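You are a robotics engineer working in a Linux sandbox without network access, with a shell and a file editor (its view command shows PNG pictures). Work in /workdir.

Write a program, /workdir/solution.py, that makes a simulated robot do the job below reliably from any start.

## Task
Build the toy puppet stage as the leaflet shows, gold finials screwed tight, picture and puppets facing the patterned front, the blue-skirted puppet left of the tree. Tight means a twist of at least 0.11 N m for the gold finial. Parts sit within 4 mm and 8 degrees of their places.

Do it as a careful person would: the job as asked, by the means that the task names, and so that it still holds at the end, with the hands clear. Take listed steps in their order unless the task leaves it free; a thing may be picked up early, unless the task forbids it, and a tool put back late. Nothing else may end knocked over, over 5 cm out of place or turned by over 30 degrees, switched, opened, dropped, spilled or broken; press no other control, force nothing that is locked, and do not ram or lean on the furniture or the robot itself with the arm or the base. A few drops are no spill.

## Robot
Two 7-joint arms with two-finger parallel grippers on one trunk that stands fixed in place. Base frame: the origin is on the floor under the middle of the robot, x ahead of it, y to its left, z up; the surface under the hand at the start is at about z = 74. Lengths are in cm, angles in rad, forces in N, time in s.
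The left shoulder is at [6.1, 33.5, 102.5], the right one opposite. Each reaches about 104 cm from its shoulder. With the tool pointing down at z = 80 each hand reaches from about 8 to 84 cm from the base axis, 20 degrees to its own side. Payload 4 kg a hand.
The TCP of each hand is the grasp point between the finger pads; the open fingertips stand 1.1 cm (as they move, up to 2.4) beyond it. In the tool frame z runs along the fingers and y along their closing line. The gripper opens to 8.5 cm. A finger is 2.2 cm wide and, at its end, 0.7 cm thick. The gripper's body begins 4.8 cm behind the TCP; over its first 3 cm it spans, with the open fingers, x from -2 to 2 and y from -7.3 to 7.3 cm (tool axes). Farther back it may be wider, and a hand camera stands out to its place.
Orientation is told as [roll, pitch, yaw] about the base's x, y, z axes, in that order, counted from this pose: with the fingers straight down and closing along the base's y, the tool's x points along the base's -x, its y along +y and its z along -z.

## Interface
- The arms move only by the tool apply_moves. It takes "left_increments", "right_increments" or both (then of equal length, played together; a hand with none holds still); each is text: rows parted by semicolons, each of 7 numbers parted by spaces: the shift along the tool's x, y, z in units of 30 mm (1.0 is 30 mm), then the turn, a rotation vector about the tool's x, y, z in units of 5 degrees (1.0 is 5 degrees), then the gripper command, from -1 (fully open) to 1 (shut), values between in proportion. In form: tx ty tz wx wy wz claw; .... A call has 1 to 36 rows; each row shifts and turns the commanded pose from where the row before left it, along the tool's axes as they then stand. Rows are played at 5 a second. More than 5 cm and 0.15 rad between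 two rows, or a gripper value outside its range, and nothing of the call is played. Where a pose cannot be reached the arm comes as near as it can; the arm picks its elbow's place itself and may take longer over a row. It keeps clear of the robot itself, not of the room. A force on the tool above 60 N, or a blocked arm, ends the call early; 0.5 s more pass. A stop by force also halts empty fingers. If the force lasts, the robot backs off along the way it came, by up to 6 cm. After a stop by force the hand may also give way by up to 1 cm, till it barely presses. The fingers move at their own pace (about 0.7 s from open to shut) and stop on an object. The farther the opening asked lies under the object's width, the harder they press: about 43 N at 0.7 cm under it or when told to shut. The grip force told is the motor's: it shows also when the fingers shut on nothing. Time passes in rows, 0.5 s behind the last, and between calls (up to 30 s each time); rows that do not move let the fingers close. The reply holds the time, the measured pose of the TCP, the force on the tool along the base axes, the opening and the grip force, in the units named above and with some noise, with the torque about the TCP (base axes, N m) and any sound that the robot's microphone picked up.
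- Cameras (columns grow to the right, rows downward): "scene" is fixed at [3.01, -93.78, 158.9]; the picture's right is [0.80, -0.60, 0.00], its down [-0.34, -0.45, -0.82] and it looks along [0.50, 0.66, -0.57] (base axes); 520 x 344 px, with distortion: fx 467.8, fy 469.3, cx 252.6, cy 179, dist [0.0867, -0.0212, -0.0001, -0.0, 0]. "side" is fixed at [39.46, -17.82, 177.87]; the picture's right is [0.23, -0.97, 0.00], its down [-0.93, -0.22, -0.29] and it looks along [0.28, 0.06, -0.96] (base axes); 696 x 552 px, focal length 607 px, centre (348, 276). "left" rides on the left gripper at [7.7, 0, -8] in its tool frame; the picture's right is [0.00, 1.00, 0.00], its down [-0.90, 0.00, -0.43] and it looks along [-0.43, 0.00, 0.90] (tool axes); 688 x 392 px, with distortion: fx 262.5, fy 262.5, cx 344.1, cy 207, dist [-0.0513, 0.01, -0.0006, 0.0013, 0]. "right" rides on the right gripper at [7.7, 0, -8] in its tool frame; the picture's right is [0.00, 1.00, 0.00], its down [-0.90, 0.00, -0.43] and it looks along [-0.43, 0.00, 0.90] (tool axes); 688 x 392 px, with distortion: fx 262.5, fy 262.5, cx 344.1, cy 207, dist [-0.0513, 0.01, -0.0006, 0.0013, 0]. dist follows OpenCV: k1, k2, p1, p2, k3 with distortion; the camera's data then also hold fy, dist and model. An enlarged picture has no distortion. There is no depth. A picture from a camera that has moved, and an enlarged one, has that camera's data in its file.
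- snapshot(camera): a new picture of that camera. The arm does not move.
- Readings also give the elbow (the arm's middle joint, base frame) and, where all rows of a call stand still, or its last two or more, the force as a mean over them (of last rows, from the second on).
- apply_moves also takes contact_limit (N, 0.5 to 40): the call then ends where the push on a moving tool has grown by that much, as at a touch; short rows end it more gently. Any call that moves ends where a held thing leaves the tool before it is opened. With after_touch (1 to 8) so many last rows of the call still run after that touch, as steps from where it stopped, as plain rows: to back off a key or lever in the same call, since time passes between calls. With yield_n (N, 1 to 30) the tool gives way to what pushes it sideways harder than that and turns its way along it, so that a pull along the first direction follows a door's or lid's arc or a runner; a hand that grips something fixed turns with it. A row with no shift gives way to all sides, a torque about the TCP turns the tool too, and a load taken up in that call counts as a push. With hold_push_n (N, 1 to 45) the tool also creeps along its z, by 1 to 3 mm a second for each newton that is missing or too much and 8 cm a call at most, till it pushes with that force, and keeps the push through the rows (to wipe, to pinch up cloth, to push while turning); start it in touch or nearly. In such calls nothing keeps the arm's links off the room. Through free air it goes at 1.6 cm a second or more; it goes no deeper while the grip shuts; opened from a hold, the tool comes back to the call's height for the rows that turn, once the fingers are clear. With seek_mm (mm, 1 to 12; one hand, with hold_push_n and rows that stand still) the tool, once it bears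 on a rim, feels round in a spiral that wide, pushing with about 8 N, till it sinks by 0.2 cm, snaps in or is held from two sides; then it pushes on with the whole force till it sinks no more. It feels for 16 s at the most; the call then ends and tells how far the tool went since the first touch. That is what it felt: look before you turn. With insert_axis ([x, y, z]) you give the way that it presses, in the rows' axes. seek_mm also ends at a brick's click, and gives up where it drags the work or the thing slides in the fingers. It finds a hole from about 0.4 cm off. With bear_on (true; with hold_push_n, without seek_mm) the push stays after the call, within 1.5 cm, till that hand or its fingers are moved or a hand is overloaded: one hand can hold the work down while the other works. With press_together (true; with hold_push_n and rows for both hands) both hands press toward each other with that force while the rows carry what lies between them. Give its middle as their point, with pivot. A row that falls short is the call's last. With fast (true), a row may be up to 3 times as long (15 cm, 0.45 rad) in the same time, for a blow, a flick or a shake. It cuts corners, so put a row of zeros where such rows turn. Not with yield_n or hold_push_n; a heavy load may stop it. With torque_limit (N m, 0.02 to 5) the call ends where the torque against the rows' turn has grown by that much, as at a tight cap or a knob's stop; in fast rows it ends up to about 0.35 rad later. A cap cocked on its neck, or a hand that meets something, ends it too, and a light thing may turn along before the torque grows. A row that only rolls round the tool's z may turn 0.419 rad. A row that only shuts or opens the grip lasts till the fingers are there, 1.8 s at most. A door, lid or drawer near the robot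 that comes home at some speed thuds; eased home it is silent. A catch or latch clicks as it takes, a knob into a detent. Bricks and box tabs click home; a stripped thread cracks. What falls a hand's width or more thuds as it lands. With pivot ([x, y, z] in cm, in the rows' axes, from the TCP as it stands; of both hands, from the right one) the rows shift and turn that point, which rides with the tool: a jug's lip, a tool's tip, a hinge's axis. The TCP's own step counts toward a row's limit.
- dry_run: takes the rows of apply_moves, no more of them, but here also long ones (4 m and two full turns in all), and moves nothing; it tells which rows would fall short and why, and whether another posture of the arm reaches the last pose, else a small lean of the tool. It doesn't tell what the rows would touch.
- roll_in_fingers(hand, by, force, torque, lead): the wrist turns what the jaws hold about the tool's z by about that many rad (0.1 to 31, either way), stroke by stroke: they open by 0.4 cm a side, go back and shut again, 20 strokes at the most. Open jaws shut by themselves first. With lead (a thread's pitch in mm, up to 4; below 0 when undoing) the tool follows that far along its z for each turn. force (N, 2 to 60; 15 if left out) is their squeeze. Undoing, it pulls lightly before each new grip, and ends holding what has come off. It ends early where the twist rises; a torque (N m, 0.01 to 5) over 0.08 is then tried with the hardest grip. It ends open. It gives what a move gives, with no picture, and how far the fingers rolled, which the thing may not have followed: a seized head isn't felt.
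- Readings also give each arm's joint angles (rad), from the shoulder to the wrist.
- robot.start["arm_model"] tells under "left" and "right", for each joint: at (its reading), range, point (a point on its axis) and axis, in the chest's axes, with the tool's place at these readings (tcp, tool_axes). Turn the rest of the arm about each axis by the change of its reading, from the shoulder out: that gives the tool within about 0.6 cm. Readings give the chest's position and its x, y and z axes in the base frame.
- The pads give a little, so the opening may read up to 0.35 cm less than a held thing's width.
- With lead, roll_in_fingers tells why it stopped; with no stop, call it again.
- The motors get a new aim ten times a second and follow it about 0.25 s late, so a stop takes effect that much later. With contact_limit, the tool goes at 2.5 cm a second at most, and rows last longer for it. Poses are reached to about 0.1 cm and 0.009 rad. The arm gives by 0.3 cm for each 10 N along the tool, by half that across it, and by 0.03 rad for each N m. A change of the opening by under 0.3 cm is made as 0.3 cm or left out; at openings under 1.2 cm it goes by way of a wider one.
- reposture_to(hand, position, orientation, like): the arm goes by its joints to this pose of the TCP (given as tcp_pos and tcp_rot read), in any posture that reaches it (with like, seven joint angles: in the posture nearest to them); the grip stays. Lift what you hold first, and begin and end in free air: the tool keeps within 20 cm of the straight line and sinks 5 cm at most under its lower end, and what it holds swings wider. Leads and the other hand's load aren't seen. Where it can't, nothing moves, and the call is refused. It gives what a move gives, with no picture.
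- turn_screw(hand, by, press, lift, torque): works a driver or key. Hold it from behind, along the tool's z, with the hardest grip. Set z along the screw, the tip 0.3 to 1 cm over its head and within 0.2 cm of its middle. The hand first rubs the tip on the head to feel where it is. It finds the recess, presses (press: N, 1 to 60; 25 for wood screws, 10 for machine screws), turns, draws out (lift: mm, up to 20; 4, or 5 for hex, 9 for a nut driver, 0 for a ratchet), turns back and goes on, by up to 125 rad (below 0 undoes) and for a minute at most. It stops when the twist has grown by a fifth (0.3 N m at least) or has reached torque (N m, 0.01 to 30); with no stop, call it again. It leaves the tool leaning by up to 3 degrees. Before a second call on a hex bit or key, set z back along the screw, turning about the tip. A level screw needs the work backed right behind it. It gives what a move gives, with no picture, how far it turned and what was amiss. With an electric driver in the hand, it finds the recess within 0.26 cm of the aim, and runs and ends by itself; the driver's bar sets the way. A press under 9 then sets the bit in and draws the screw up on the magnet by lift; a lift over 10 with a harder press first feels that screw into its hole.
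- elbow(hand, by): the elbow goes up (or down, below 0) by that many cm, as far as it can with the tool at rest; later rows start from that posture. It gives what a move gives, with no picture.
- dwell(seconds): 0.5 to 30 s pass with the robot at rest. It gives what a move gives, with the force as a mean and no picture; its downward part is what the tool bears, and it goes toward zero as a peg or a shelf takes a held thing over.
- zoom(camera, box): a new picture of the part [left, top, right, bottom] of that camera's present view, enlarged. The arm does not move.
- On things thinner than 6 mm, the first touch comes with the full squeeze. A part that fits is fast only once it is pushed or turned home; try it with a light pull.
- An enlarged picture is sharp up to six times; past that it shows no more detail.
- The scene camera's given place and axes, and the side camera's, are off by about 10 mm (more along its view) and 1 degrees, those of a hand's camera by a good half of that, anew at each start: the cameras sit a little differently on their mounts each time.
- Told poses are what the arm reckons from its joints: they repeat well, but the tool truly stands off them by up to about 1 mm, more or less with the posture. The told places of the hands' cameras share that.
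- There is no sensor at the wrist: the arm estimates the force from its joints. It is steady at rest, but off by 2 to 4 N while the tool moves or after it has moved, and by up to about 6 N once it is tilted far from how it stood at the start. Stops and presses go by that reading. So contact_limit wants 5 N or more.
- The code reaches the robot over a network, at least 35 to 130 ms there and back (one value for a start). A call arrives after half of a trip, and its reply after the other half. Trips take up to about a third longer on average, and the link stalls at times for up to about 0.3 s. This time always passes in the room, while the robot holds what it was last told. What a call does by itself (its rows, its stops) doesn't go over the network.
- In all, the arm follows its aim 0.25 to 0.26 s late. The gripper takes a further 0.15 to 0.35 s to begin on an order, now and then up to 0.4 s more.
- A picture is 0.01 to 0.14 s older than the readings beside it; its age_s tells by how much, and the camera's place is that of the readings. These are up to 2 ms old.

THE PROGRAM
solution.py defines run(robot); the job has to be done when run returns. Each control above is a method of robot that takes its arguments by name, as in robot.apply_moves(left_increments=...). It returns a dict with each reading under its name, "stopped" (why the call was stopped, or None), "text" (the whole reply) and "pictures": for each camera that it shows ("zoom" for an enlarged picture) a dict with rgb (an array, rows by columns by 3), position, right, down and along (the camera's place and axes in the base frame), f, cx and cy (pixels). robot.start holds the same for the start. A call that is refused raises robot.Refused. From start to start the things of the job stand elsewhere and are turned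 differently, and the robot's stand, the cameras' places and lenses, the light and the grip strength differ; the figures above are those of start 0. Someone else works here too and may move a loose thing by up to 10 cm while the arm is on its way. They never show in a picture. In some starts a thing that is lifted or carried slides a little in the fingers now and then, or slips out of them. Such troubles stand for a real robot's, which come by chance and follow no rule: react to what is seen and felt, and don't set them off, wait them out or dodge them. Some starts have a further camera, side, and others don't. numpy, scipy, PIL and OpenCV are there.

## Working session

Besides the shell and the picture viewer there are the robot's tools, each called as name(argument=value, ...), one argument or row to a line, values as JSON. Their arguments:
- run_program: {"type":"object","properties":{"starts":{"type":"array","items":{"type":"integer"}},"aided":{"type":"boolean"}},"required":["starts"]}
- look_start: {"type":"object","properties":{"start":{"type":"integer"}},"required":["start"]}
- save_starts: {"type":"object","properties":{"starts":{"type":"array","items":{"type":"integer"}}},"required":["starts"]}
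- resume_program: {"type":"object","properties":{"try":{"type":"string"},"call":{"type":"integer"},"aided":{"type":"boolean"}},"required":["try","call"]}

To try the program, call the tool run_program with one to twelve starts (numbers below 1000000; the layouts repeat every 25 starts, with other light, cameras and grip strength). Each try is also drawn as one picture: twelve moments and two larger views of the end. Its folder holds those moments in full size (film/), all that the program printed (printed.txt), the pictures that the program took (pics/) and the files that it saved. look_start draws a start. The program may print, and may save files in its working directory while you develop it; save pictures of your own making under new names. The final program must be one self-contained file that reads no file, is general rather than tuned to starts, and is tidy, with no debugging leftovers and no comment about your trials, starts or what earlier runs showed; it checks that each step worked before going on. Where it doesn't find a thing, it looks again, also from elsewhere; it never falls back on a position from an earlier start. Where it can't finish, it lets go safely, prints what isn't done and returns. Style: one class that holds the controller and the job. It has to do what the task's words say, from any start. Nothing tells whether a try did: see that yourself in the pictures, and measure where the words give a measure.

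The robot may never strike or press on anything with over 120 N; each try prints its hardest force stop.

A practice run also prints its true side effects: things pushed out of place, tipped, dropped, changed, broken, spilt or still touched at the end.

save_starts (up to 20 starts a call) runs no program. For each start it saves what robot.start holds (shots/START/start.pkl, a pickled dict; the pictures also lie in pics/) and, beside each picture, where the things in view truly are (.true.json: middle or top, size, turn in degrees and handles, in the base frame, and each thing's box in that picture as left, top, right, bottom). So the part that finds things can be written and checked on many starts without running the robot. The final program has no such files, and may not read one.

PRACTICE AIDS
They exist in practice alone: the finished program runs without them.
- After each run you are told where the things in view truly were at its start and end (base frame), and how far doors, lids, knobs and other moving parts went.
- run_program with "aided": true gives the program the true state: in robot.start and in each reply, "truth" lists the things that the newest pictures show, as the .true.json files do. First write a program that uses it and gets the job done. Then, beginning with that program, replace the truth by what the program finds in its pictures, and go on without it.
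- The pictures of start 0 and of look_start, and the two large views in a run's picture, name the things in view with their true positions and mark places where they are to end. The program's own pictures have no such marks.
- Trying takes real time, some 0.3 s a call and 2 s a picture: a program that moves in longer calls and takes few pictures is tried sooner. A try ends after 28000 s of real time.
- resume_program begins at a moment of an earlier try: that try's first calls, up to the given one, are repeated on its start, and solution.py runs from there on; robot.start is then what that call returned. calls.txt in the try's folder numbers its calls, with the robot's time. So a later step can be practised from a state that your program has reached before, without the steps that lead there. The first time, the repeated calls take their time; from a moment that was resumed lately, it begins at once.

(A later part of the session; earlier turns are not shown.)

```bash
cd /workdir && cat work/src/a_geometry.py work/src/b_kit.py work/src/e_plan.py
```

```text
"""Builds the toy puppet stage in the order of its leaflet.

Every part is modelled as a few coloured convex pieces. A colour template finds a part in the
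hand cameras' pictures and a fit of its outline measures it. While one hand holds a part over
its place, the other looks at both from two sides, so that only their offset has to be right.

Lengths are in cm. Poses are 4 x 4 matrices. A part's x points to its back, y to the left, z up.
"""
import itertools
from types import SimpleNamespace as Record

import cv2
import numpy as np
from numpy.linalg import inv, norm
from scipy.spatial import ConvexHull
from scipy.spatial.transform import Rotation

HANDS = ("left", "right")
OTHER = {"left": "right", "right": "left"}
X, Y, Z = np.eye(3)
TOOL_DOWN = np.diag([-1.0, 1.0, -1.0])
TABLE_Z = 74.0


# ---------------------------------------------------------------------------------- poses

def turn(vector):
    return cv2.Rodrigues(np.asarray(vector, float))[0]


def turn_of(matrix):
    sine = (matrix[[2, 0, 1], [1, 2, 0]] - matrix[[1, 2, 0], [2, 0, 1]]) / 2
    cosine = (np.trace(matrix[:3, :3]) - 1) / 2
    if cosine < -0.99:
        return Rotation.from_matrix(matrix[:3, :3]).as_rotvec()
    return unit(sine) * np.arctan2(norm(sine), cosine)


def unit(vectors):
    return vectors / (norm(vectors, axis=-1, keepdims=True) + 1e-12)


def pose(position=(0, 0, 0), rotation=np.eye(3)):
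    result = np.eye(4)
    result[:3, :3], result[:3, 3] = rotation, position
    return result


def shifted(frame, offset):
    return pose(offset) @ frame


def place(frame, points):
    return np.asarray(points, float) @ frame[:3, :3].T + frame[:3, 3]


def about(point, vector):
    """The motion that turns by a rotation vector about a point."""
    rotation = turn(vector)
    return pose(point - rotation @ point, rotation)


def between(first, second, share):
    step = turn_of(first[:3, :3].T @ second[:3, :3])
    return pose(first[:3, 3] + share * (second[:3, 3] - first[:3, 3]),
                first[:3, :3] @ turn(share * step))


def apart(first, second):
    """The distance and the angle between poses."""
    cosine = (np.sum(first[..., :3, :3] * second[..., :3, :3], axis=(-1, -2)) - 1) / 2
    return norm(first[..., :3, 3] - second[..., :3, 3], axis=-1), np.arccos(np.clip(cosine, -1, 1))


def line(first, second, step=1.5, twist=0.07):
    """Poses on the straight way from one pose to another, without the first."""
    length, angle = apart(first, second)
    count = int(max(length / step, angle / twist)) + 1
    return [between(first, second, (k + 1) / count) for k in range(count)]


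def heading(frame):
    return np.arctan2(frame[1, 0] - frame[0, 1], frame[0, 0] + frame[1, 1])


def upright(frame):
    return pose(frame[:3, 3], turn(heading(frame) * Z))


def spaced(reach, step):
    count = int(round(reach / step))
    return np.arange(-count, count + 1) * step


def grid(*axes):
    return np.stack(np.meshgrid(*axes, indexing="ij"), -1).reshape(-1, len(axes)).astype(float)


# --------------------------------------------------------------------------------- shapes

def block(x, y, z):
    """Corners of a box; a single number is a half width."""
    return grid(*[(-side, side) if np.isscalar(side) else side for side in (x, y, z)])


def lathe(profile, squash=1.0, shift=(0, 0, 0), count=16):
    """A body of revolution about z from (radius, height) pairs."""
    angles = np.arange(count) * 2 * np.pi / count
    ring = np.c_[squash * np.cos(angles), np.sin(angles), 0 * angles] * (1 + 3.3 / count ** 2)
    return np.vstack([radius * ring + height * Z for radius, height in profile]) + shift


def plate(x, outline):
    """A prism along x from the (y, z) outline of its left half."""
    return np.array([(depth, side * y, z) for depth in x for y, z in outline for side in (1, -1)])


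def limb(start, end, radius):
    ring = lathe([(radius, 0)], count=8)
    return np.vstack([ring + start, ring + end])


def piece(colour, points, role="solid", rounding=(0, 0, 0)):
    """A convex piece: a "solid", the mouth of a "hole" in that colour, or a "vague" pattern."""
    return Record(colour=colour, points=points, role=role, rounding=rounding)


def shape(pieces, grain, **traits):
    """Gathers the faces and edges of a part's pieces. grain is the size of its details."""
    faces, starts, edges = [], [], []
    for index, item in enumerate(pieces):
        hull = ConvexHull(item.points)
        _, distinct = np.unique(hull.equations.round(5) + 0.0, axis=0, return_index=True)
        starts.append(len(faces))
        faces.extend(hull.equations[distinct])
        for one, neighbours in enumerate(hull.neighbors):
            for corner, two in enumerate(neighbours):
                if one < two and norm(hull.equations[one] - hull.equations[two]) > 1e-5:
                    ends = item.points[np.delete(hull.simplices[one], corner)]
                    edges.append(np.r_[ends.ravel(), hull.equations[[one, two]].ravel(), index])
    edges = np.array(edges)
    corners = np.vstack([item.points for item in pieces])
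    low, high = corners.min(0), corners.max(0)
    skin = np.vstack([np.linspace(edge[:3], edge[3:6], int(norm(edge[:3] - edge[3:6]) / 1.2) + 2)
                      for edge in edges])
    return Record(
        skin=skin[np.unique((skin / 0.7).round(), axis=0, return_index=True)[1]],
        faces=np.array(faces), starts=np.array(starts), ends=edges[:, :6].reshape(-1, 2, 3),
        sides=edges[:, 6:14].reshape(-1, 2, 4), owner=edges[:, 14].astype(int),
        colour=np.array([list(COLOURS).index(item.colour) for item in pieces]),
        hole=np.array([item.role == "hole" for item in pieces]),
        vague=np.array([item.role == "vague" for item in pieces]),
        rounding=np.array([item.rounding for item in pieces]),
        low=np.array([item.points.min(0) for item in pieces]),
        high=np.array([item.points.max(0) for item in pieces]),
        corners=corners[ConvexHull(corners).vertices], middle=(low + high) / 2,
        radius=norm(high - low) / 2, grain=grain, **traits)


def cast(form, origin, rays):
    """How far unit rays go before they meet a shape, and which piece they meet."""
    slope = rays @ form.faces[:, :3].T + 1e-12
    reach = -(form.faces[:, :3] @ origin + form.faces[:, 3]) / slope
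    enter = np.maximum.reduceat(np.where(slope < 0, reach, -np.inf), form.starts, axis=1)
    leave = np.minimum.reduceat(np.where(slope > 0, reach, np.inf), form.starts, axis=1)
    enter[(enter > leave) | (enter < 0)] = np.inf
    return enter.min(1), enter.argmin(1)


def distance(form, points):
    """A close lower bound of the points' distances from a shape."""
    heights = points @ form.faces[:, :3].T + form.faces[:, 3]
    by_faces = np.maximum.reduceat(heights, form.starts, axis=1)
    outside = np.maximum(form.low - points[:, None], points[:, None] - form.high)
    by_boxes = norm(np.maximum(outside, 0), axis=2)
    return np.where(by_faces > 0, np.maximum(by_faces, by_boxes), by_faces).min(1)


# log(red / green), log(green / blue) and log(brightness) against the table: means, spreads
COLOURS = {
    "red": ((0.75, 0.08, -0.45), (0.22, 0.18, 0.6)),
    "gold": ((0.17, 0.67, -0.2), (0.08, 0.22, 0.6)),
    "wood": ((0.12, 0.25, -0.05), (0.055, 0.09, 0.65)),
    "brown": ((0.235, 0.13, -0.45), (0.065, 0.08, 0.55)),
    "umber": ((0.3, 0.33, -0.9), (0.1, 0.15, 0.55)),
    "black": ((0.05, 0.05, -1.2), (0.1, 0.16, 0.35)),
    "green": ((-0.33, 0.28, -0.65), (0.14, 0.13, 0.55)),
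    "lime": ((-0.18, 0.37, 0.15), (0.06, 0.14, 0.55)),
    "cream": ((0.0, 0.05, 0.35), (0.04, 0.06, 0.28)),
    "blue": ((-0.14, -0.28, -0.4), (0.09, 0.12, 0.5)),
    "paper": ((-0.06, -0.08, 0.65), (0.06, 0.09, 0.19)),
    "ink": ((0.15, 0.03, -0.65), (0.09, 0.1, 0.35)),
}
TONE, SPREAD = np.array(list(COLOURS.values()), np.float32).transpose(1, 0, 2)
# ------------------------------------------------------------------------------------ kit

FILM = 0.004
ROUND, ROUND_SIDES = (0.1, 0.1, 0.1), (0.1, 0.1, 0)
SIDES = (1, -1)
POST_AT = (4.2, 12.5)
TRESTLE_AT = (-3.8, 9.2)
FIGURE_STEP = 5.75
BOARD_HEIGHT = {"floor": 2.4, "post holder": 2.2, "figure holder": 2.2}


def floor_shape():
    sockets = [block(a, b, (0, 2 * FILM)) + (at[0], side * at[1], 0) for side in SIDES
               for at, a, b in ((POST_AT, 0.65, 0.65), (TRESTLE_AT, 1.05, 0.55))]
    return shape([piece("umber", block(7, 14.8, (-2.4, 0))),
                  piece("brown", block(7, 14.8, (0, FILM)))]
                 + [piece("brown", mouth, "hole") for mouth in sockets], 1.2, turns=24)


def holder_shape(depth, width):
    return shape([piece("wood", block(depth / 2, width / 2, (-2.2, 0)))], 1.2, turns=24)


def leaflet_shape():
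    lean = pose(0.6 * Z, turn(np.radians(29) * Y))
    prints = [block((-FILM, 0), y, z) for y, z in (((-17.3, -2.9), (1.55, 8.35)),
                                                   ((6.7, 13.5), (2.8, 9)))]
    return shape([piece("paper", place(lean, block((0, 0.3), 21, (0, 29.8))))]
                 + [piece("ink", place(lean, patch)) for patch in prints], 1.5, turns=36)


def post_shape():
    bands = [piece("gold", block(1 + FILM, 1 + FILM, z), rounding=ROUND_SIDES)
             for z in ((0.55, 1.75), (13.25, 14.45))]
    return shape([piece("red", block(1, 1, (0, 15)), rounding=ROUND),
                  piece("wood", block(0.6, 0.6, (-1.7, 0))),
                  piece("gold", lathe([(0.24, 15), (0.24, 17.7), (0.16, 17.8)], count=12)),
                  piece("red", block(0.32, (1, 1 + 2 * FILM), (0.1, 14.9)), "hole"), *bands],
                 0.4, turns=12)


def backdrop_shape():
    board = plate((-0.25, 0.25), [(11.75, 0), (12.05, 0.3), (12.05, 14.8)])
    paints = [("red", 11.67, (4, 14.55), "solid"), ("cream", 10.7, (4, 13.6), "solid"),
              ("green", 11.67, (0.27, 4), "solid"), ("green", 11.8, (3.4, 5.3), "vague")]
    return shape([piece("wood", board)]
                 + [piece(colour, block((-0.25 - (k + 1) * FILM, -0.25), y, z), role)
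                    for k, (colour, y, z, role) in enumerate(paints)], 0.6, turns=48)


def gable_shape():
    crest = plate((-0.65, 0.65), [(8.6, 1.6), (7.4, 2.25), (0.2, 5.4)])
    holes = [piece("red", lathe([(0.33, 1.6), (0.33, 1.6 + FILM)], shift=(0, side * POST_AT[1], 0),
                                count=12), "hole") for side in SIDES]
    return shape([piece("red", block(1, 13.7, (0, 1.6)), rounding=ROUND), piece("gold", crest),
                  *holes], 0.6, turns=48)


def finial_shape():
    body = lathe([(0.92, 0), (1.245, 0.33), (1.245, 1.44), (0.1, 2.9)])
    return shape([piece("gold", body)], 0.3, turns=8)


def trestle_shape():
    horns = [block(sorted((side * 0.95, side * 2.2)), 0.7, (0, 4.2)) for side in SIDES]
    caps = [block(sorted((side * (0.95 - FILM), side * (2.2 + FILM))), 0.7 + FILM,
                  (3.9, 4.2 + FILM)) for side in SIDES]
    return shape([piece("black", block(2.2, 0.7, (0, 2.4)), rounding=ROUND),
                  piece("wood", block(1, 0.5, (-1.7, 0)))]
                 + [piece("black", horn, rounding=ROUND) for horn in horns]
                 + [piece("gold", cap, rounding=ROUND) for cap in caps], 0.35, turns=16)


def trunk_shape():
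    angles = np.linspace(-1, 1, 9) * np.arcsin(1.4 / 1.65)
    body = np.array([(side * 1.65 * np.cos(a), y, 1.65 * np.sin(a))
                     for side in SIDES for a in angles for y in (-8.45, 8.45)])
    ends = [piece("wood", block(0.9, sorted((side * 8.45, side * 9.9)), 0.9), rounding=[0.06] * 3)
            for side in SIDES]
    holes = [piece("lime", lathe([(0.34, 1.4), (0.34, 1.4 + FILM)], shift=k * FIGURE_STEP * Y,
                                 count=12), "hole") for k in (-1, 0, 1)]
    return shape([piece("lime", body), *ends, *holes], 0.6, turns=36)


def pin():
    return piece("gold", lathe([(0.18, -1.77), (0.3, -1.6), (0.3, 0)], count=12))


def puppet_shape(skirt, skin):
    arms = []
    for side in SIDES:
        elbow = (0, side * 1.52, 3.25)
        arms += [piece(skin, limb((0, side * 1.1, 4.6), elbow, 0.28)),
                 piece("gold", limb(elbow, (-0.9, side * 0.75, 2.75), 0.22))]
    return shape([piece(skirt, lathe([(1.38, 0), (0.86, 2.85)], count=12)),
                  piece("gold", lathe([(0.83, 2.85), (0.83, 3.25)], count=12)),
                  piece("black", lathe([(0.8, 3.25), (1, 4.4), (0.55, 4.9)], 0.78, count=12)),
                  piece(skin, lathe([(0.5, 4.9), (0.85, 6.1), (0.88, 6.9)], 1.1, count=12)),
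                  piece("gold", lathe([(0.92, 6.9), (0.85, 7.7), (0.2, 8.8)], count=12)),
                  pin(), *arms], 0.35, turns=12)


def tree_shape():
    rim = [(1.7, 0), (2.8, 2.7), (2.6, 4.2), (0.85, 8.0), (0.02, 9.4)]
    leaf = [(1.47, 0.25), (2.42, 2.8), (2.27, 4.1), (0.6, 7.9), (0.02, 8.9)]
    return shape([piece("gold", plate((-0.3, 0.3), rim)),
                  piece("green", plate((-0.3 - FILM, 0.3 + FILM), leaf)), pin()], 0.4, turns=16)


SHAPES = {
    "floor": floor_shape(), "post holder": holder_shape(16, 17),
    "figure holder": holder_shape(15.5, 26), "leaflet": leaflet_shape(),
    "post": post_shape(), "backdrop": backdrop_shape(),
    "gable": gable_shape(), "finial": finial_shape(), "trestle": trestle_shape(),
    "trunk": trunk_shape(), "tree": tree_shape(), "blue puppet": puppet_shape("blue", "cream"),
    "red puppet": puppet_shape("brown", "red"),
}
# ------------------------------------------------------------------------------- handling

def pinches(kind, closings, width, points, tilts, bites, lowest=-np.inf, best=0):
    """Ways to pinch a part: tool poses in its frame, tilted from upright about the closing line.

    The fingertips reach a bite beyond a point, but no lower than `lowest`. The first closing
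    line, point and bite and the tilt `best` are liked most.
    """
    grips = []
    for (c, closing), (p, point), (b, bite), tilt, side in itertools.product(
            enumerate(closings), enumerate(np.array(points, float)), enumerate(bites),
            sorted({*tilts, *np.negative(tilts)}), SIDES):
        angle = np.radians(tilt)
        along, across = turn(angle * closing) @ -Z, side * closing
        if abs(tilt) < 80:
            bite = min(bite, (point[2] - lowest - 1.1 * abs(np.sin(angle))) / np.cos(angle))
        tip = point + bite * along
        grips.append(Record(
            pose=pose(tip - fingertip(width) * along, np.c_[np.cross(across, along), across, along]),
            depth=np.clip(30 - cast(SHAPES[kind], tip - 30 * along, along[None])[0][0], 3, 8),
            width=width, cost=abs(abs(tilt) - best) / 15 + c + 0.4 * p + 0.5 * b))
    return grips


def handling(tips, depth, grips, twins=1, hover=(0, 0, 3), short=0.0):
    """How a kind of part goes in.

    Its tips sink by `depth` into their mouths, or stop `short` of that. It looks the same in
    `twins` turns about z. It is measured at `hover` from where the tips meet the mouths.
    """
    return Record(tips=np.array(tips, float), depth=depth, grips=grips, twins=twins,
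                  hover=np.array(hover, float), short=short)


def both_ends(y, z):
    return [(0, y, z), (0, -y, z)]


def puppet_handling(kind):
    return handling([(0, 0, -1.77)], 1.77,
                    pinches(kind, [Y], 1.85, [(0, 0, 6.7)], (0, 15, 30, 45), [1.4], 5.15))


HANDLING = {
    "post": handling([(0, 0, -1.7)], 1.7, pinches(
        "post", [Y, X], 2.0, [(0, 0, 9.5), (0, 0, 7), (0, 0, 12)], range(45, 136, 15), [1.8],
        best=45)),
    "backdrop": handling(both_ends(11.8, 0), 15, pinches(
        "backdrop", [X], 0.5, [(0, y, 14.8) for y in (0, 2, -2, 4, -4, 6, -6, 8, -8, 10, -10)],
        range(0, 61, 10), [3.8, 5, 6.2]), hover=(-3.5, 0, 1)),
    "gable": handling(both_ends(POST_AT[1], 0), 2.8, pinches(
        "gable", [X], 1.3, [(0, 0, 3.7)], (0, 10, 20, 30, 40), [2], 1.85), twins=2),
    "finial": handling([(0, 0, 0)], 1.2, pinches(
        "finial", [Y], 2.5, [(0, 0, 1.4)], (0, 15, 30, 40, 50), [1], 0.3), twins=12, short=0.5),
    "trestle": handling([(0, 0, -1.7)], 1.7, pinches(
        "trestle", [Y], 1.4, [(0, 0, 2.3)], (0, 15, 30, 45), [2], 0.6), twins=2),
    "trunk": handling(both_ends(TRESTLE_AT[1], -1.35), 2.25, pinches(
        "trunk", [X], 3.3, [(0, 0, 0), (0, 3, 0), (0, -3, 0)], (0, 15, 30), [1.2], -1), twins=2),
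    "tree": handling([(0, 0, -1.77)], 1.77, pinches(
        "tree", [X], 0.6, [(0, 0, 5.5)], (0, 15, 30, 45), [1.8])),
    "blue puppet": puppet_handling("blue puppet"), "red puppet": puppet_handling("red puppet"),
}

# The leaflet's steps: name, kind, place and turn on the floor, and what each tip goes into.
HALF_TURN = turn(np.pi * Z)
POSTS, TRESTLES = ("left post", "right post"), ("left trestle", "right trestle")
STEPS = [
    ("right post", "post", pose((POST_AT[0], -POST_AT[1], 0)), ["floor"]),
    ("left post", "post", pose((*POST_AT, 0), HALF_TURN), ["floor"]),
    ("backdrop", "backdrop", pose((POST_AT[0], 0, 0)), POSTS),
    ("gable", "gable", pose((POST_AT[0], 0, 15)), POSTS),
    ("right finial", "finial", pose((POST_AT[0], -POST_AT[1], 16.6)), ["right post"]),
    ("left finial", "finial", pose((*POST_AT, 16.6)), ["left post"]),
    ("right trestle", "trestle", pose((TRESTLE_AT[0], -TRESTLE_AT[1], 0)), ["floor"]),
    ("left trestle", "trestle", pose((*TRESTLE_AT, 0)), ["floor"]),
    ("trunk", "trunk", pose((TRESTLE_AT[0], 0, 3.3)), TRESTLES),
    ("tree", "tree", pose((TRESTLE_AT[0], 0, 4.7)), ["trunk"]),
    ("blue puppet", "blue puppet", pose((TRESTLE_AT[0], FIGURE_STEP, 4.7)), ["trunk"]),
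    ("red puppet", "red puppet", pose((TRESTLE_AT[0], -FIGURE_STEP, 4.7)), ["trunk"]),
]

# Where parts stand in their holders. The three figures may take their sockets in any order.
FIGURES = ("tree", "red puppet", "blue puppet")
FIGURE_SOCKETS = [pose((-4.8, y, 0)) for y in (8.5, 0, -8.5)]
PACKINGS = {
    "floor": [{}],
    "post holder": [{"right post": pose((5, -5, 0)), "left post": pose((5, 5, 0), HALF_TURN),
                     "right trestle": pose((-5, -5, 0)), "left trestle": pose((-5, 5, 0))}],
    "figure holder": [{"backdrop": pose((5.95, 0, -1.8)), **dict(zip(order, FIGURE_SOCKETS))}
                      for order in itertools.permutations(FIGURES)],
}

# Room that the hands keep out of, from the floor's foot: the wall, and the cabinet with its fan.
ROOM = [block((36, 60), 150, (0, 150)), block((-17, 45), (61, 110), (0, 18)),
        block((-5, 36), (62, 110), (18, 65))]
TABLE = block((-26, 60), 150, (-10, 0))

# How far things may be from where they are thought to be: along and about a frame's axes.
SLIDING = (0.5, 0.5, 0.03, 0.001, 0.001, 0.06)
RESTING = (0.06, 0.06, 0.02, 0.001, 0.001, 0.003)
SOCKETED = (0.03, 0.03, 0.02, 0.012, 0.012, 0.02)
LOOSE = (0.3, 0.3, 0.3, 0.04, 0.04, 0.06)
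PINCHED = (0.4, 0.15, 0.4, 0.02, 0.08, 0.02)

APPROACH_GAP, RELEASE_GAP = 1.2, 0.7
TOUCH = 6
TIGHT, PITCH, THREAD_TURN = 0.11, 0.08, 40
LOOKOUTS = [(0, 0, 0), (6, 10, 0), (6, -12, 0), (-4, 0, -8)]
TRIAL_OFFSETS = 0.07 * np.array([0 * X, 0 * X, X, -X, Y, -Y, 0 * X])
```

```bash
cd /workdir && cat work/src/c_seeing.py work/src/d_arm.py
```

```text
# --------------------------------------------------------------------------------- seeing

def tones(colours):
    logs = np.log(colours + 0.06)
    return np.stack([logs[..., 0] - logs[..., 1], logs[..., 1] - logs[..., 2], logs.mean(-1)], -1)


def likeness(tone, colour):
    """From 0 to 1: how well tones suit a colour."""
    misfit = (((tone - TONE[colour]) / SPREAD[colour]) ** 2).sum(-1)
    return 1 / (1 + (misfit / 3.5) ** 3)


def camera_of(picture):
    axes = np.transpose([picture["right"], picture["down"], picture["along"]])
    return pose(picture["position"], Rotation.from_matrix(axes).as_matrix())


def project(view, points):
    """Column, row and depth of points in a picture."""
    local = (points - view.pose[:3, 3]) @ view.pose[:3, :3]
    depth = local[..., 2]
    scale = view.f / np.maximum(depth, 0.5)
    return local[..., 0] * scale + view.cx, local[..., 1] * scale + view.cy, depth


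def rays_of(view, columns, rows):
    local = np.c_[(columns - view.cx) / view.f, (rows - view.cy) / view.f, np.ones(len(rows))]
    return unit(local) @ view.pose[:3, :3].T


def pixels(view, points):
    """The pixels that points fall on, and whether the picture shows them past the robot."""
    column, row, depth = project(view, points)
    height, width = view.cover.shape
    inside = (column > 3) & (column < width - 4) & (row > 3) & (row < height - 4) & (depth > 2)
    row, column = (np.where(inside, value + 0.5, 0).astype(int) for value in (row, column))
    return row, column, inside & (view.cover[row, column] > depth)


def table_grey(view, rgb):
    """The bare table's colour, which all colours in that camera's pictures are taken against."""
    row, column, seen = pixels(view, grid(np.arange(52, 80), np.arange(-50, 35), [TABLE_Z]))
    colours = np.float64(rgb[row[seen], column[seen]])
    tint = np.ptp(np.log(colours + 10), axis=1)
    return np.median(colours[tint <= np.median(tint)], 0)


def ball_depth(eye, rays, balls):
    """How far rays go before they meet one of the robot's balls."""
    centres, radii = np.float32(balls[:, :3] - eye), np.float32(balls[:, 3] * 1.1 + 0.1)
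    span, middle = norm(centres, axis=1), unit(rays.mean(0))
    cone = np.arccos(np.clip((rays @ middle).min(), -1, 1))
    near = (span > radii + 1.2) & (np.arccos(np.clip(unit(centres) @ middle, -1, 1))
                                   < cone + 1.6 * radii / span)
    along = np.float32(rays) @ centres[near].T
    met = (along > 0) & (along ** 2 > (span ** 2 - radii ** 2)[near])
    return np.where(met, along, np.inf).min(1, initial=np.inf)


def robot_cover(view, balls, size):
    """The depth at which the robot's own links block each pixel."""
    rows, columns = (np.arange(2, side, 5) for side in size)
    rays = rays_of(view, *grid(rows, columns).T[::-1])
    depth = ball_depth(view.pose[:3, 3], rays, balls) * (rays @ view.pose[:3, 2])
    return cv2.resize(np.float32(depth.reshape(len(rows), -1)), size[::-1],
                      interpolation=cv2.INTER_NEAREST)


def colour_maps(view):
    if view.maps is None:
        tone = tones(cv2.GaussianBlur(view.image, (0, 0), 0.7))
        view.maps = np.array([likeness(tone, k) for k in range(len(COLOURS))], np.float16)
    return view.maps


def template(form, frame, view, level=None, count=160):
    """Points of a part's look from a camera: in its colours within, not in them just outside.

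    Whatever lies under the height `level` is taken as hidden in a socket.
    """
    eye = view.pose[:3, 3]
    ahead = unit(place(frame, form.middle) - eye)
    across = unit(np.cross(ahead, Z + 0.01 * X))
    lens = Record(pose=pose(eye, np.c_[across, np.cross(ahead, across), ahead]), cx=0, cy=0,
                  f=norm(place(frame, form.middle) - eye) / form.grain)
    column, row, _ = project(lens, place(frame, form.corners))
    axes = [np.arange(max(v.min(), -45) - 1.5, min(v.max(), 45) + 2) for v in (column, row)]
    size = [len(axis) for axis in axes]
    rays = rays_of(lens, *grid(*axes).T)
    depth, hit = cast(form, place(inv(frame), eye), rays @ frame[:3, :3])
    inside = np.isfinite(depth)
    depth[~inside] = 0
    if level is not None:
        inside &= eye[2] + rays[:, 2] * depth > level
    colour = np.where(inside, form.colour[hit] + 1, 0)
    near_colour, near_depth = (
        cv2.dilate((value * inside).astype(np.float32).reshape(size), np.ones((3, 3))).ravel()
        for value in (colour, depth))
    colour = np.where(inside, colour, near_colour).astype(int) - 1
    inner = inside & ~(form.hole | form.vague)[hit]
    weight = np.where(inner, np.maximum(np.bincount(colour[inner], minlength=len(COLOURS)),
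                                        10)[colour] ** -0.4, 0)
    ring = ~inside & (colour >= 0)
    weight = weight / (weight.sum() + 1e-9) - 0.7 * ring / max(ring.sum(), 1)
    order = np.lexsort((np.random.default_rng(0).random(len(weight)), weight))
    total = np.cumsum(np.abs(weight[order]))
    picked = order[np.searchsorted(total, (np.arange(count) + 0.5) / count * total[-1])]
    points = eye + rays[picked] * np.where(inside, depth, near_depth)[picked, None]
    return Record(points=place(inv(frame), points), colour=colour[picked],
                  weight=np.sign(weight[picked]) * total[-1] / count)


def copies(frame, offsets):
    frames = np.repeat(frame[None], len(offsets), 0)
    frames[:, :3, 3] += offsets
    return frames


def agreement(views, templates, frames):
    """How well the pictures bear out each of several poses of a part: about 0 to 1."""
    score, shown = 0, 0
    for view, look in zip(views, templates):
        points = look.points @ frames[:, :3, :3].transpose(0, 2, 1) + frames[:, None, :3, 3]
        row, column, seen = pixels(view, points)
        score = score + (colour_maps(view)[look.colour, row, column] * seen) @ look.weight
        shown = shown + seen @ np.maximum(look.weight, 0)
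    return score / np.maximum(shown, 0.6)


def match(form, views, frames, shifts, axis, level=None):
    """The best pose among `frames` moved by `shifts`, refined by turning about `axis`."""
    def best_of(templates, trials):
        scores = agreement(views, templates, trials)
        return scores.max(), trials[scores.argmax()]

    def looks(frame):
        return [template(form, frame, view, level) for view in views]

    first = unit(np.cross(axis, [0.6, 0.48, 0.64]))
    nearby = grid(spaced(2, 1), spaced(2, 1)) @ [first, np.cross(axis, first)]
    found = sorted((best_of(looks(frame), copies(frame, shifts)) for frame in frames),
                   key=lambda entry: -entry[0])[:3]
    for k, (score, frame) in enumerate(found):
        for step in (0.7 * form.grain, 0.3 * form.grain):
            twists = spaced(2, 1) * step / form.radius * 1.5
            trials = [copies(about(place(frame, form.middle), twist * axis) @ frame,
                             nearby * step) for twist in twists]
            score, frame = best_of(looks(frame), np.vstack(trials))
        found[k] = score, frame
    return max(found, key=lambda entry: entry[0])


def likely_places(form, views, rest, places, count):
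    """The few of many places, each with a turn, that look most like a part resting there."""
    middle, yaws = places.mean(0), np.linspace(0, 2 * np.pi, form.turns, endpoint=False)
    frames = [pose(middle, turn(yaw * Z)) @ rest for yaw in yaws]
    heat = np.array([agreement(views, [template(form, frame, view, None, 50) for view in views],
                               copies(frame, places - middle)) for frame in frames])
    peaks = []
    for _ in range(count):
        k, best = np.unravel_index(heat.argmax(), heat.shape)
        peaks.append(shifted(frames[k], places[best] - middle))
        heat[:, norm(places - places[best], axis=1) < 4 + 0.3 * form.radius] = -9
    return peaks


def blocked(eye, points, parts, margin=0.2):
    """Which points a camera cannot see for the parts in front of them."""
    reach, rays = norm(points - eye, axis=1), unit(points - eye)
    hidden = np.zeros(len(points), bool)
    for part in parts:
        near = norm(np.cross(rays, place(part.pose, part.form.middle) - eye), axis=1)
        near = near < part.form.radius
        if near.any():
            depth, _ = cast(part.form, place(inv(part.pose), eye), rays[near] @ part.pose[:3, :3])
            hidden[near] |= depth < reach[near] - margin
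    return hidden


def outline(part, view, parts):
    """Visible points of a part's outline, with the outward normal and inner colour of each."""
    form, eye = part.form, place(inv(part.pose), view.pose[:3, 3])
    facing = form.sides[..., :3] @ eye + form.sides[..., 3] > 0
    edges = np.flatnonzero(facing[:, 0] != facing[:, 1])
    start, span = form.ends[edges, 0], form.ends[edges, 1] - form.ends[edges, 0]
    spacing = max(0.1, 5 * norm(eye - form.middle) / view.f)
    counts = np.ceil(norm(span, axis=1) / spacing).astype(int)
    of = np.repeat(np.arange(len(edges)), counts)
    share = (np.arange(len(of)) - (np.cumsum(counts) - counts)[of] + 0.5) / counts[of]
    points, owner = start[of] + share[:, None] * span[of], form.owner[edges][of]
    length = norm(np.cross(span[of], unit(points - eye)), axis=1) / counts[of]
    normal = unit(np.cross(span[of], points - eye))
    normal *= np.sign((normal * form.sides[edges, :, :3].sum(1)[of]).sum(1))[:, None]
    rounded = np.abs(normal) * form.rounding[owner]
    points -= normal * (rounded.sum(1) - norm(rounded, axis=1))[:, None]
    normal[form.hole[owner]] *= -1
    keep = np.flatnonzero(pixels(view, place(part.pose, points))[2] & (length > 0.02))
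    keep = keep[~blocked(view.pose[:3, 3], place(part.pose, points[keep]), parts)]
    (depth, beside), (inner_depth, inner) = (
        cast(form, eye, unit(points[keep] + offset * normal[keep] - eye)) for offset in (0.07, -0.12))
    colour, hole = form.colour[owner[keep]], form.hole[owner[keep]] | form.hole[beside]
    seam = np.isfinite(depth) & ((form.colour[beside] == colour) & ~hole | form.vague[beside])
    keep = keep[~seam & np.isfinite(inner_depth) & (form.colour[inner] == colour) & ~form.vague[inner]]
    return Record(points=place(part.pose, points[keep]), length=length[keep],
                  normal=normal[keep] @ part.pose[:3, :3].T, colour=form.colour[owner[keep]])


def find_edges(view, edge, reach):
    """Adds to each outline point the offsets and strengths of the three best edges near it."""
    column, row, depth = project(view, edge.points)
    normal = edge.normal @ view.pose[:3, :2]
    scale = view.f / (depth * norm(normal, axis=1))
    step = max(0.6, reach * np.median(scale) / 16)
    normal, offsets = unit(normal), spaced(20, 1) * step
    image = cv2.GaussianBlur(view.image, (0, 0), max(0.7, 0.6 * step))
    profile = 0
    for aside in (-2, 0, 2):
        at = [centre[:, None] + normal[:, k, None] * offsets + sign * aside * normal[:, 1 - k, None]
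              for k, centre, sign in ((0, column, 1), (1, row, -1))]
        profile = profile + cv2.remap(image, *np.float32(at), cv2.INTER_LINEAR,
                                      borderMode=cv2.BORDER_REPLICATE) / 3
    slope = norm(profile[:, 2:] - profile[:, :-2], axis=2) / (profile[:, 1:-1].mean(2) + 0.3)
    like = likeness(tones(profile), edge.colour[:, None])
    before, peak, after = slope[:, 1:-3], slope[:, 2:-2], slope[:, 3:-1]
    strength = np.tanh(peak / 0.25) * (0.1 + like[:, :-6]) * (1 - 0.6 * like[:, 6:])
    strength *= (peak > before) & (peak >= after)
    where = offsets[3:-3] + step * (after - before) / (2 * (2 * peak - before - after) + 1e-9)
    best = np.argsort(-strength, axis=1)[:, :3]
    edge.strength = np.take_along_axis(strength, best, 1)
    edge.offset = np.take_along_axis(where, best, 1) / scale[:, None] * (edge.strength > 0)
    edge.noise = np.hypot(0.02, 0.7 / scale)


def leverage(frame, edge):
    """How outline points move along their normals with a small motion of a frame."""
    arms = np.cross(edge.points - frame[:3, 3], edge.normal)
    return np.c_[edge.normal @ frame[:3, :3], arms @ frame[:3, :3]]


def nudge(step):
    return pose(step[:3], turn(step[3:]))


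def in_view(part, view):
    column, row, depth = project(view, place(part.pose, part.form.middle))
    height, width = view.cover.shape
    margin = 1.5 * part.form.radius * view.f / max(depth - part.form.radius, 1)
    return -margin < column < width + margin and -margin < row < height + margin


def fit(freedoms, views, parts, reaches=(0.45, 0.18), mounts=None):
    """Moves parts so that their outlines lie on the pictures' edges.

    `freedoms` holds (group, frame, spreads): how far a group of parts may move together along
    and about the frame's axes. Each picture may be a little off by itself; with `mounts`, the
    cameras' places on the hands are fitted too. A part's `fit` tells how much of its visible
    outline was found, and its `seen` how long that outline is.
    """
    groups, frames, spreads = (list(column) for column in zip(*freedoms))
    member = {part.name: [any(other is part for other in group) for group in groups]
              for part in parts}
    moving = [part for part in parts if any(member[part.name])]
    spreads += [(0.08,) * 3 + (0.0015,) * 3] * len(views)
    spreads += [(0.7,) * 3 + (0.015,) * 3] * (2 if mounts else 0)
    stiffness = np.ravel(spreads) ** -2.0
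    moved = np.zeros(len(stiffness))
    for part in moving:
        part.fit = part.seen = 0.0
    for reach in reaches:
        edges = []
        for (v, view), (p, part) in itertools.product(enumerate(views), enumerate(moving)):
            edge = outline(part, view, parts) if in_view(part, view) else None
            if edge and len(edge.points):
                find_edges(view, edge, reach)
                slopes = np.zeros((len(edge.points), len(spreads), 6))
                for g in np.flatnonzero(member[part.name]):
                    slopes[:, g] = leverage(frames[g], edge)
                slopes[:, len(groups) + v] = -leverage(view.pose, edge)
                if mounts:
                    slopes[:, HANDS.index(view.hand) - 2] = slopes[:, len(groups) + v]
                worth = edge.length * 2 / (1 + edge.length.sum() / 8)
                edges.append((slopes.reshape(len(slopes), -1), edge.offset, edge.strength,
                              edge.noise, edge.length, worth, np.full(len(slopes), p)))
        if not edges:
            return
        slopes, offset, strength, noise, length, worth, owner = map(np.concatenate, zip(*edges))
        step = np.zeros(len(stiffness))
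        for blur in np.r_[reach * 0.6 * 0.72 ** np.arange(8), 0, 0]:
            width = np.hypot(blur, 1.5 * noise)[:, None]
            odds = strength * np.exp(-0.5 * ((offset - (slopes @ step)[:, None]) / width) ** 2)
            found = odds.sum(1) / (odds.sum(1) + 0.1)
            target = (odds * offset).sum(1) / (odds.sum(1) + 1e-12)
            weighted = slopes.T * (found * worth / (noise ** 2 + (blur / 3) ** 2))
            step = np.linalg.solve(weighted @ slopes + np.diag(stiffness),
                                   weighted @ target - stiffness * moved)
        moved += step
        steps = step.reshape(-1, 6)
        for g, group in enumerate(groups):
            change = frames[g] @ nudge(steps[g]) @ inv(frames[g])
            frames[g] = change @ frames[g]
            for part in group:
                part.pose = change @ part.pose
        for p, part in enumerate(moving):
            part.seen = length[owner == p].sum()
            part.fit = (found * length)[owner == p].sum() / (part.seen + 1)
        for v, view in enumerate(views):
            shared = steps[HANDS.index(view.hand) - 2] if mounts else 0
            view.pose = view.pose @ nudge(steps[len(groups) + v] + shared)
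        for k, hand in enumerate(HANDS if mounts else ()):
            mounts[hand] = mounts[hand] @ nudge(steps[k - 2])


def trial(part, frame, spreads, views, parts, reaches):
    """A copy of a part, fitted from a guessed pose and given a score by outline and colours."""
    guess = Record(**{**vars(part), "pose": frame})
    others = [item for item in parts if item is not part]
    fit([([guess], *spreads)], [Record(**vars(view)) for view in views], others + [guess], reaches)
    looks = [template(part.form, guess.pose, view) for view in views]
    guess.score = guess.fit + agreement(views, looks, guess.pose[None])[0]
    return guess
# ---------------------------------------------------------------------------- arm and hand

WIDEST = 8.5
CAMERA_AT = (7.7, 0, -8)
ROOMY = 4.0


def fingertip(opening):
    """How far the fingertips stand beyond the TCP."""
    return np.sqrt(5.71 ** 2 - (opening / 2 - 0.49) ** 2) - 3.2


def hand_balls(opening):
    """The gripper, its camera and the wrist as balls (x, y, z, radius) in the tool frame."""
    lean = np.arcsin((np.clip(opening, 0, WIDEST) / 2 - 0.49) / 5.71)
    swing = np.array([np.sin(lean), np.cos(lean)]) * 5.71
    shut = 0.72 - lean
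    inner, outer = np.array([1.27, -7.66]), np.array([3.06, -8.3])
    knee = outer + 3.17 * np.array([np.cos(shut - 0.12), np.sin(shut - 0.12)])
    tip, face = fingertip(opening), opening / 2
    chains = [((face + 0.35, tip - 0.35), (face + 0.35, tip - 3.4), 6, (-0.75, 0, 0.75), 0.35),
              ((face + 0.85, tip - 1.3), (face + 0.95, tip - 4.2), 4, (-0.3, 0.3), 0.55),
              (outer + swing, knee, 6, (-0.65, 0.65), 0.72),
              (inner + swing + (0.6, 0), inner + swing + (1, 0), 1, (-0.65, 0.65), 0.72),
              (inner + 0.85 * swing + (0.15, 0), inner, 5, (-1.4, 0, 1.4), 0.55),
              ((knee + outer) / 2, outer, 2, (-0.65, 0.65), 0.8)]
    balls = [(x, side * y, z, radius) for start, end, count, across, radius in chains
             for y, z in np.linspace(start, end, count) for x in across for side in SIDES]
    balls += [(0, y, -6.9, 2.1) for y in (-1.6, 1.6)]
    balls += [(0, 0, z, 3.9) for z in (-11, -14, -17, -20)]
    balls += [(0, 0, z, 4.7) for z in (-24, -27.5, -31)]
    balls += [(x, y, -10.1, 2) for x in (-4.2, 5.5, 8.2) for y in (-0.8, 0.8)]
    balls += [(5.9, y, -15.2, 2.1) for y in (-2.8, 0, 2.8)]
    return np.array(balls)


def arm_of(model, chest):
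    """An arm's joints as twists in the base frame, with its shoulder and its links' lengths."""
    axes, points = unit(np.array(model["axis"])) @ chest[:3, :3].T, place(chest, model["point"])
    twists = np.zeros((7, 4, 4))
    twists[:, :3, :3], twists[:, :3, 3] = np.cross(np.eye(3), axes[:, None]), np.cross(points, axes)
    rotation = Rotation.from_matrix(np.transpose(model["tool_axes"])).as_matrix()
    low, high = np.transpose(model["range"])
    arm = Record(at=np.array(model["at"]), low=low, high=high, twists=twists,
                 squares=twists @ twists, tool=chest @ pose(model["tcp"], rotation),
                 lines=np.stack([np.c_[points, np.ones(7)], np.c_[axes, np.zeros(7)]], 2))
    tool, points, axes = forward(arm, np.zeros(7))
    arm.upper, arm.lower, arm.hand = np.diff(np.r_[points[[1, 3, 5], 2], tool[2, 3]])
    arm.shoulder, arm.reach = np.r_[points[0, :2], points[1, 2]], arm.upper + arm.lower - 0.5
    arm.signs, arm.stretched = np.sign(axes[range(7), [2, 1] * 3 + [2]]), tool[:3, :3]
    return arm


def forward(arm, joints):
    """The tool's pose, and a point and the direction of each joint's axis."""
    angles = (joints - arm.at)[:, None, None]
    steps = np.eye(4) + np.sin(angles) * arm.twists + (1 - np.cos(angles)) * arm.squares
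    frames = np.array(list(itertools.accumulate(steps, np.matmul)))
    lines = frames @ arm.lines
    return frames[-1] @ arm.tool, lines[:, :3, 0], lines[:, :3, 1]


def wrist_of(arm, tools):
    """From the shoulder to the wrist."""
    return tools[..., :3, 3] - arm.hand * tools[..., :3, 2] - arm.shoulder


def within_reach(arm, tool):
    """The pose, drawn level toward the shoulder if the arm is too short for it."""
    wrist = wrist_of(arm, tool)
    spare = np.sqrt(max((arm.reach - 0.1) ** 2 - wrist[2] ** 2, 0)) - norm(wrist[:2])
    return shifted(tool, min(spare, 0) * unit(wrist * (1, 1, 0)))


def postures(arm, tool):
    """The joint angles that give a pose, with the elbow swung to various sides."""
    def angles(frames):
        return np.c_[np.arctan2(frames[:, 1, 2], frames[:, 0, 2]), np.arccos(frames[:, 2, 2]),
                     np.arctan2(frames[:, 2, 1], -frames[:, 2, 0])]

    wrist = wrist_of(arm, tool)
    span, ahead = min(norm(wrist), arm.reach), unit(wrist)
    out = np.clip((arm.upper ** 2 - arm.lower ** 2 + span ** 2) / (2 * span), 0, arm.upper - 0.1)
    aside, swings = unit(np.cross(Z, ahead)), spaced(1.2, 0.15)[:, None]
    elbows = out * ahead + np.sqrt(arm.upper ** 2 - out ** 2) * (
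        np.cos(swings) * np.cross(ahead, aside) + np.sin(swings) * aside)
    first, second = unit(elbows), unit(span * ahead - elbows)
    hinge = unit(np.cross(first, second))
    upper, lower = (np.stack([np.cross(hinge, link), hinge, link], 2) for link in (first, second))
    joints = np.c_[angles(upper), np.arccos((first * second).sum(1)),
                   angles(lower.transpose(0, 2, 1) @ tool[:3, :3] @ arm.stretched.T)]
    for first in (0, 4):
        flipped = joints.copy()
        flipped[:, first:first + 3] = joints[:, first:first + 3] * (1, -1, 1) + (np.pi, 0, np.pi)
        joints = np.vstack([joints, flipped])
    joints = (joints * arm.signs + np.pi) % (2 * np.pi) - np.pi
    return joints[((joints > arm.low + 0.12) & (joints < arm.high - 0.12)).all(1)]


def strain(arm, joints):
    """A cost for postures near the joints' stops, twisted, or with the elbow swung out or back."""
    room = np.minimum(joints - arm.low, arm.high - joints)[..., [0, 1, 2, 4, 5, 6]]
    twisted = np.maximum(np.abs(joints[..., [0, 2, 4]]) - (1.4, 1.0, 1.3), 0)
    return ((10 * np.maximum(0.5 - room, 0) ** 2).sum(-1) + twisted ** 2 @ (2, 2, 0.3)
            + 2 * (np.sin(joints[..., 1]) * np.sin(joints[..., 2])) ** 2
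            + 8 * np.maximum(0.4 - joints[..., 1], 0) ** 2)


def easiest(arm, tool):
    """The posture of least strain for a pose, or None."""
    options = postures(arm, tool)
    return options[strain(arm, options).argmin()] if len(options) else None


def follow(arm, joints, path):
    """The postures in which an arm follows a path with the least motion.

    None if a joint would come to its stop, or whirl round near a singular posture.
    """
    low = np.minimum(arm.low + 0.1, joints - 0.03)
    high = np.maximum(arm.high - 0.1, joints + 0.03)
    trail = []
    for goal in path:
        tool, points, axes = forward(arm, joints)
        error = np.r_[goal[:3, 3] - tool[:3, 3], 30 * turn_of(goal[:3, :3] @ tool[:3, :3].T)]
        slopes = np.c_[np.cross(axes, tool[:3, 3] - points), 30 * axes]
        step = slopes @ np.linalg.solve(slopes.T @ slopes + 0.5 * np.eye(6), error)
        joints = joints + step
        joints[3] = max(joints[3], 0.15)
        if ((joints < low) | (joints > high)).any() or norm(error) > 8 or norm(step[::2]) > 0.3:
            return None
        trail.append(joints)
    return np.array(trail)


def link_balls(arm, joints):
    """The upper arm and the forearm as balls in the base frame."""
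    points = forward(arm, joints)[1]
    return np.vstack([np.linspace([*arm.shoulder, 6], [*points[3], 7], 8),
                      np.linspace([*points[3], 6.5], [*points[5], 5.5], 7)[1:]])


def carried(balls, tools):
    """Balls of the tool frame at each of several poses of the tool."""
    tools = np.reshape(tools, (-1, 4, 4))
    centres = balls[:, :3] @ tools[:, :3, :3].transpose(0, 2, 1) + tools[:, None, :3, 3]
    return np.dstack([centres, np.tile(balls[:, 3], (len(tools), 1))])


def clearance(balls, parts):
    """For each set of balls, the least gap to the parts, up to what counts as roomy."""
    centres, radii = balls[..., :3].reshape(-1, 3), balls[..., 3].ravel()
    gaps = np.full(len(radii), ROOMY)
    for part in parts:
        local, form = place(inv(part.pose), centres), part.form
        outside = np.maximum(form.low.min(0) - local, local - form.high.max(0)).max(1)
        near = outside - radii < gaps
        if near.any():
            gaps[near] = np.minimum(gaps[near], distance(form, local[near]) - radii[near])
    return gaps.reshape(balls.shape[:-1]).min(-1)


def ball_gap(balls, others):
    """For each set of balls, the least gap to some other balls."""
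    spans = (balls[..., :3] ** 2).sum(-1)[..., None] + (others[:, :3] ** 2).sum(1)
    spans = np.sqrt(np.maximum(spans - 2 * balls[..., :3] @ others[:, :3].T, 0))
    return (spans - balls[..., 3:] - others[:, 3]).min((-1, -2))


def paced(path, gaps):
    """One pose a row along a path, slowly at its ends and where things are near."""
    lengths, angles = apart(path[:-1], path[1:])
    swept = lengths + 12 * angles
    from_end = np.minimum(np.cumsum(swept), np.cumsum(swept[::-1])[::-1])
    stride = np.minimum(1.2 + 1.1 * np.maximum(gaps[1:], 0), 0.8 + 0.6 * from_end)
    clock = np.r_[0, np.cumsum(np.max([swept / stride, lengths / 4.5, angles / 0.14], 0) + 1e-6)]
    marks = np.interp(np.linspace(0, clock[-1], int(clock[-1]) + 2)[1:], clock, range(len(path)))
    starts = np.minimum(marks.astype(int), len(path) - 2)
    return [between(path[k], path[k + 1], mark - k) for k, mark in zip(starts, marks)]
```

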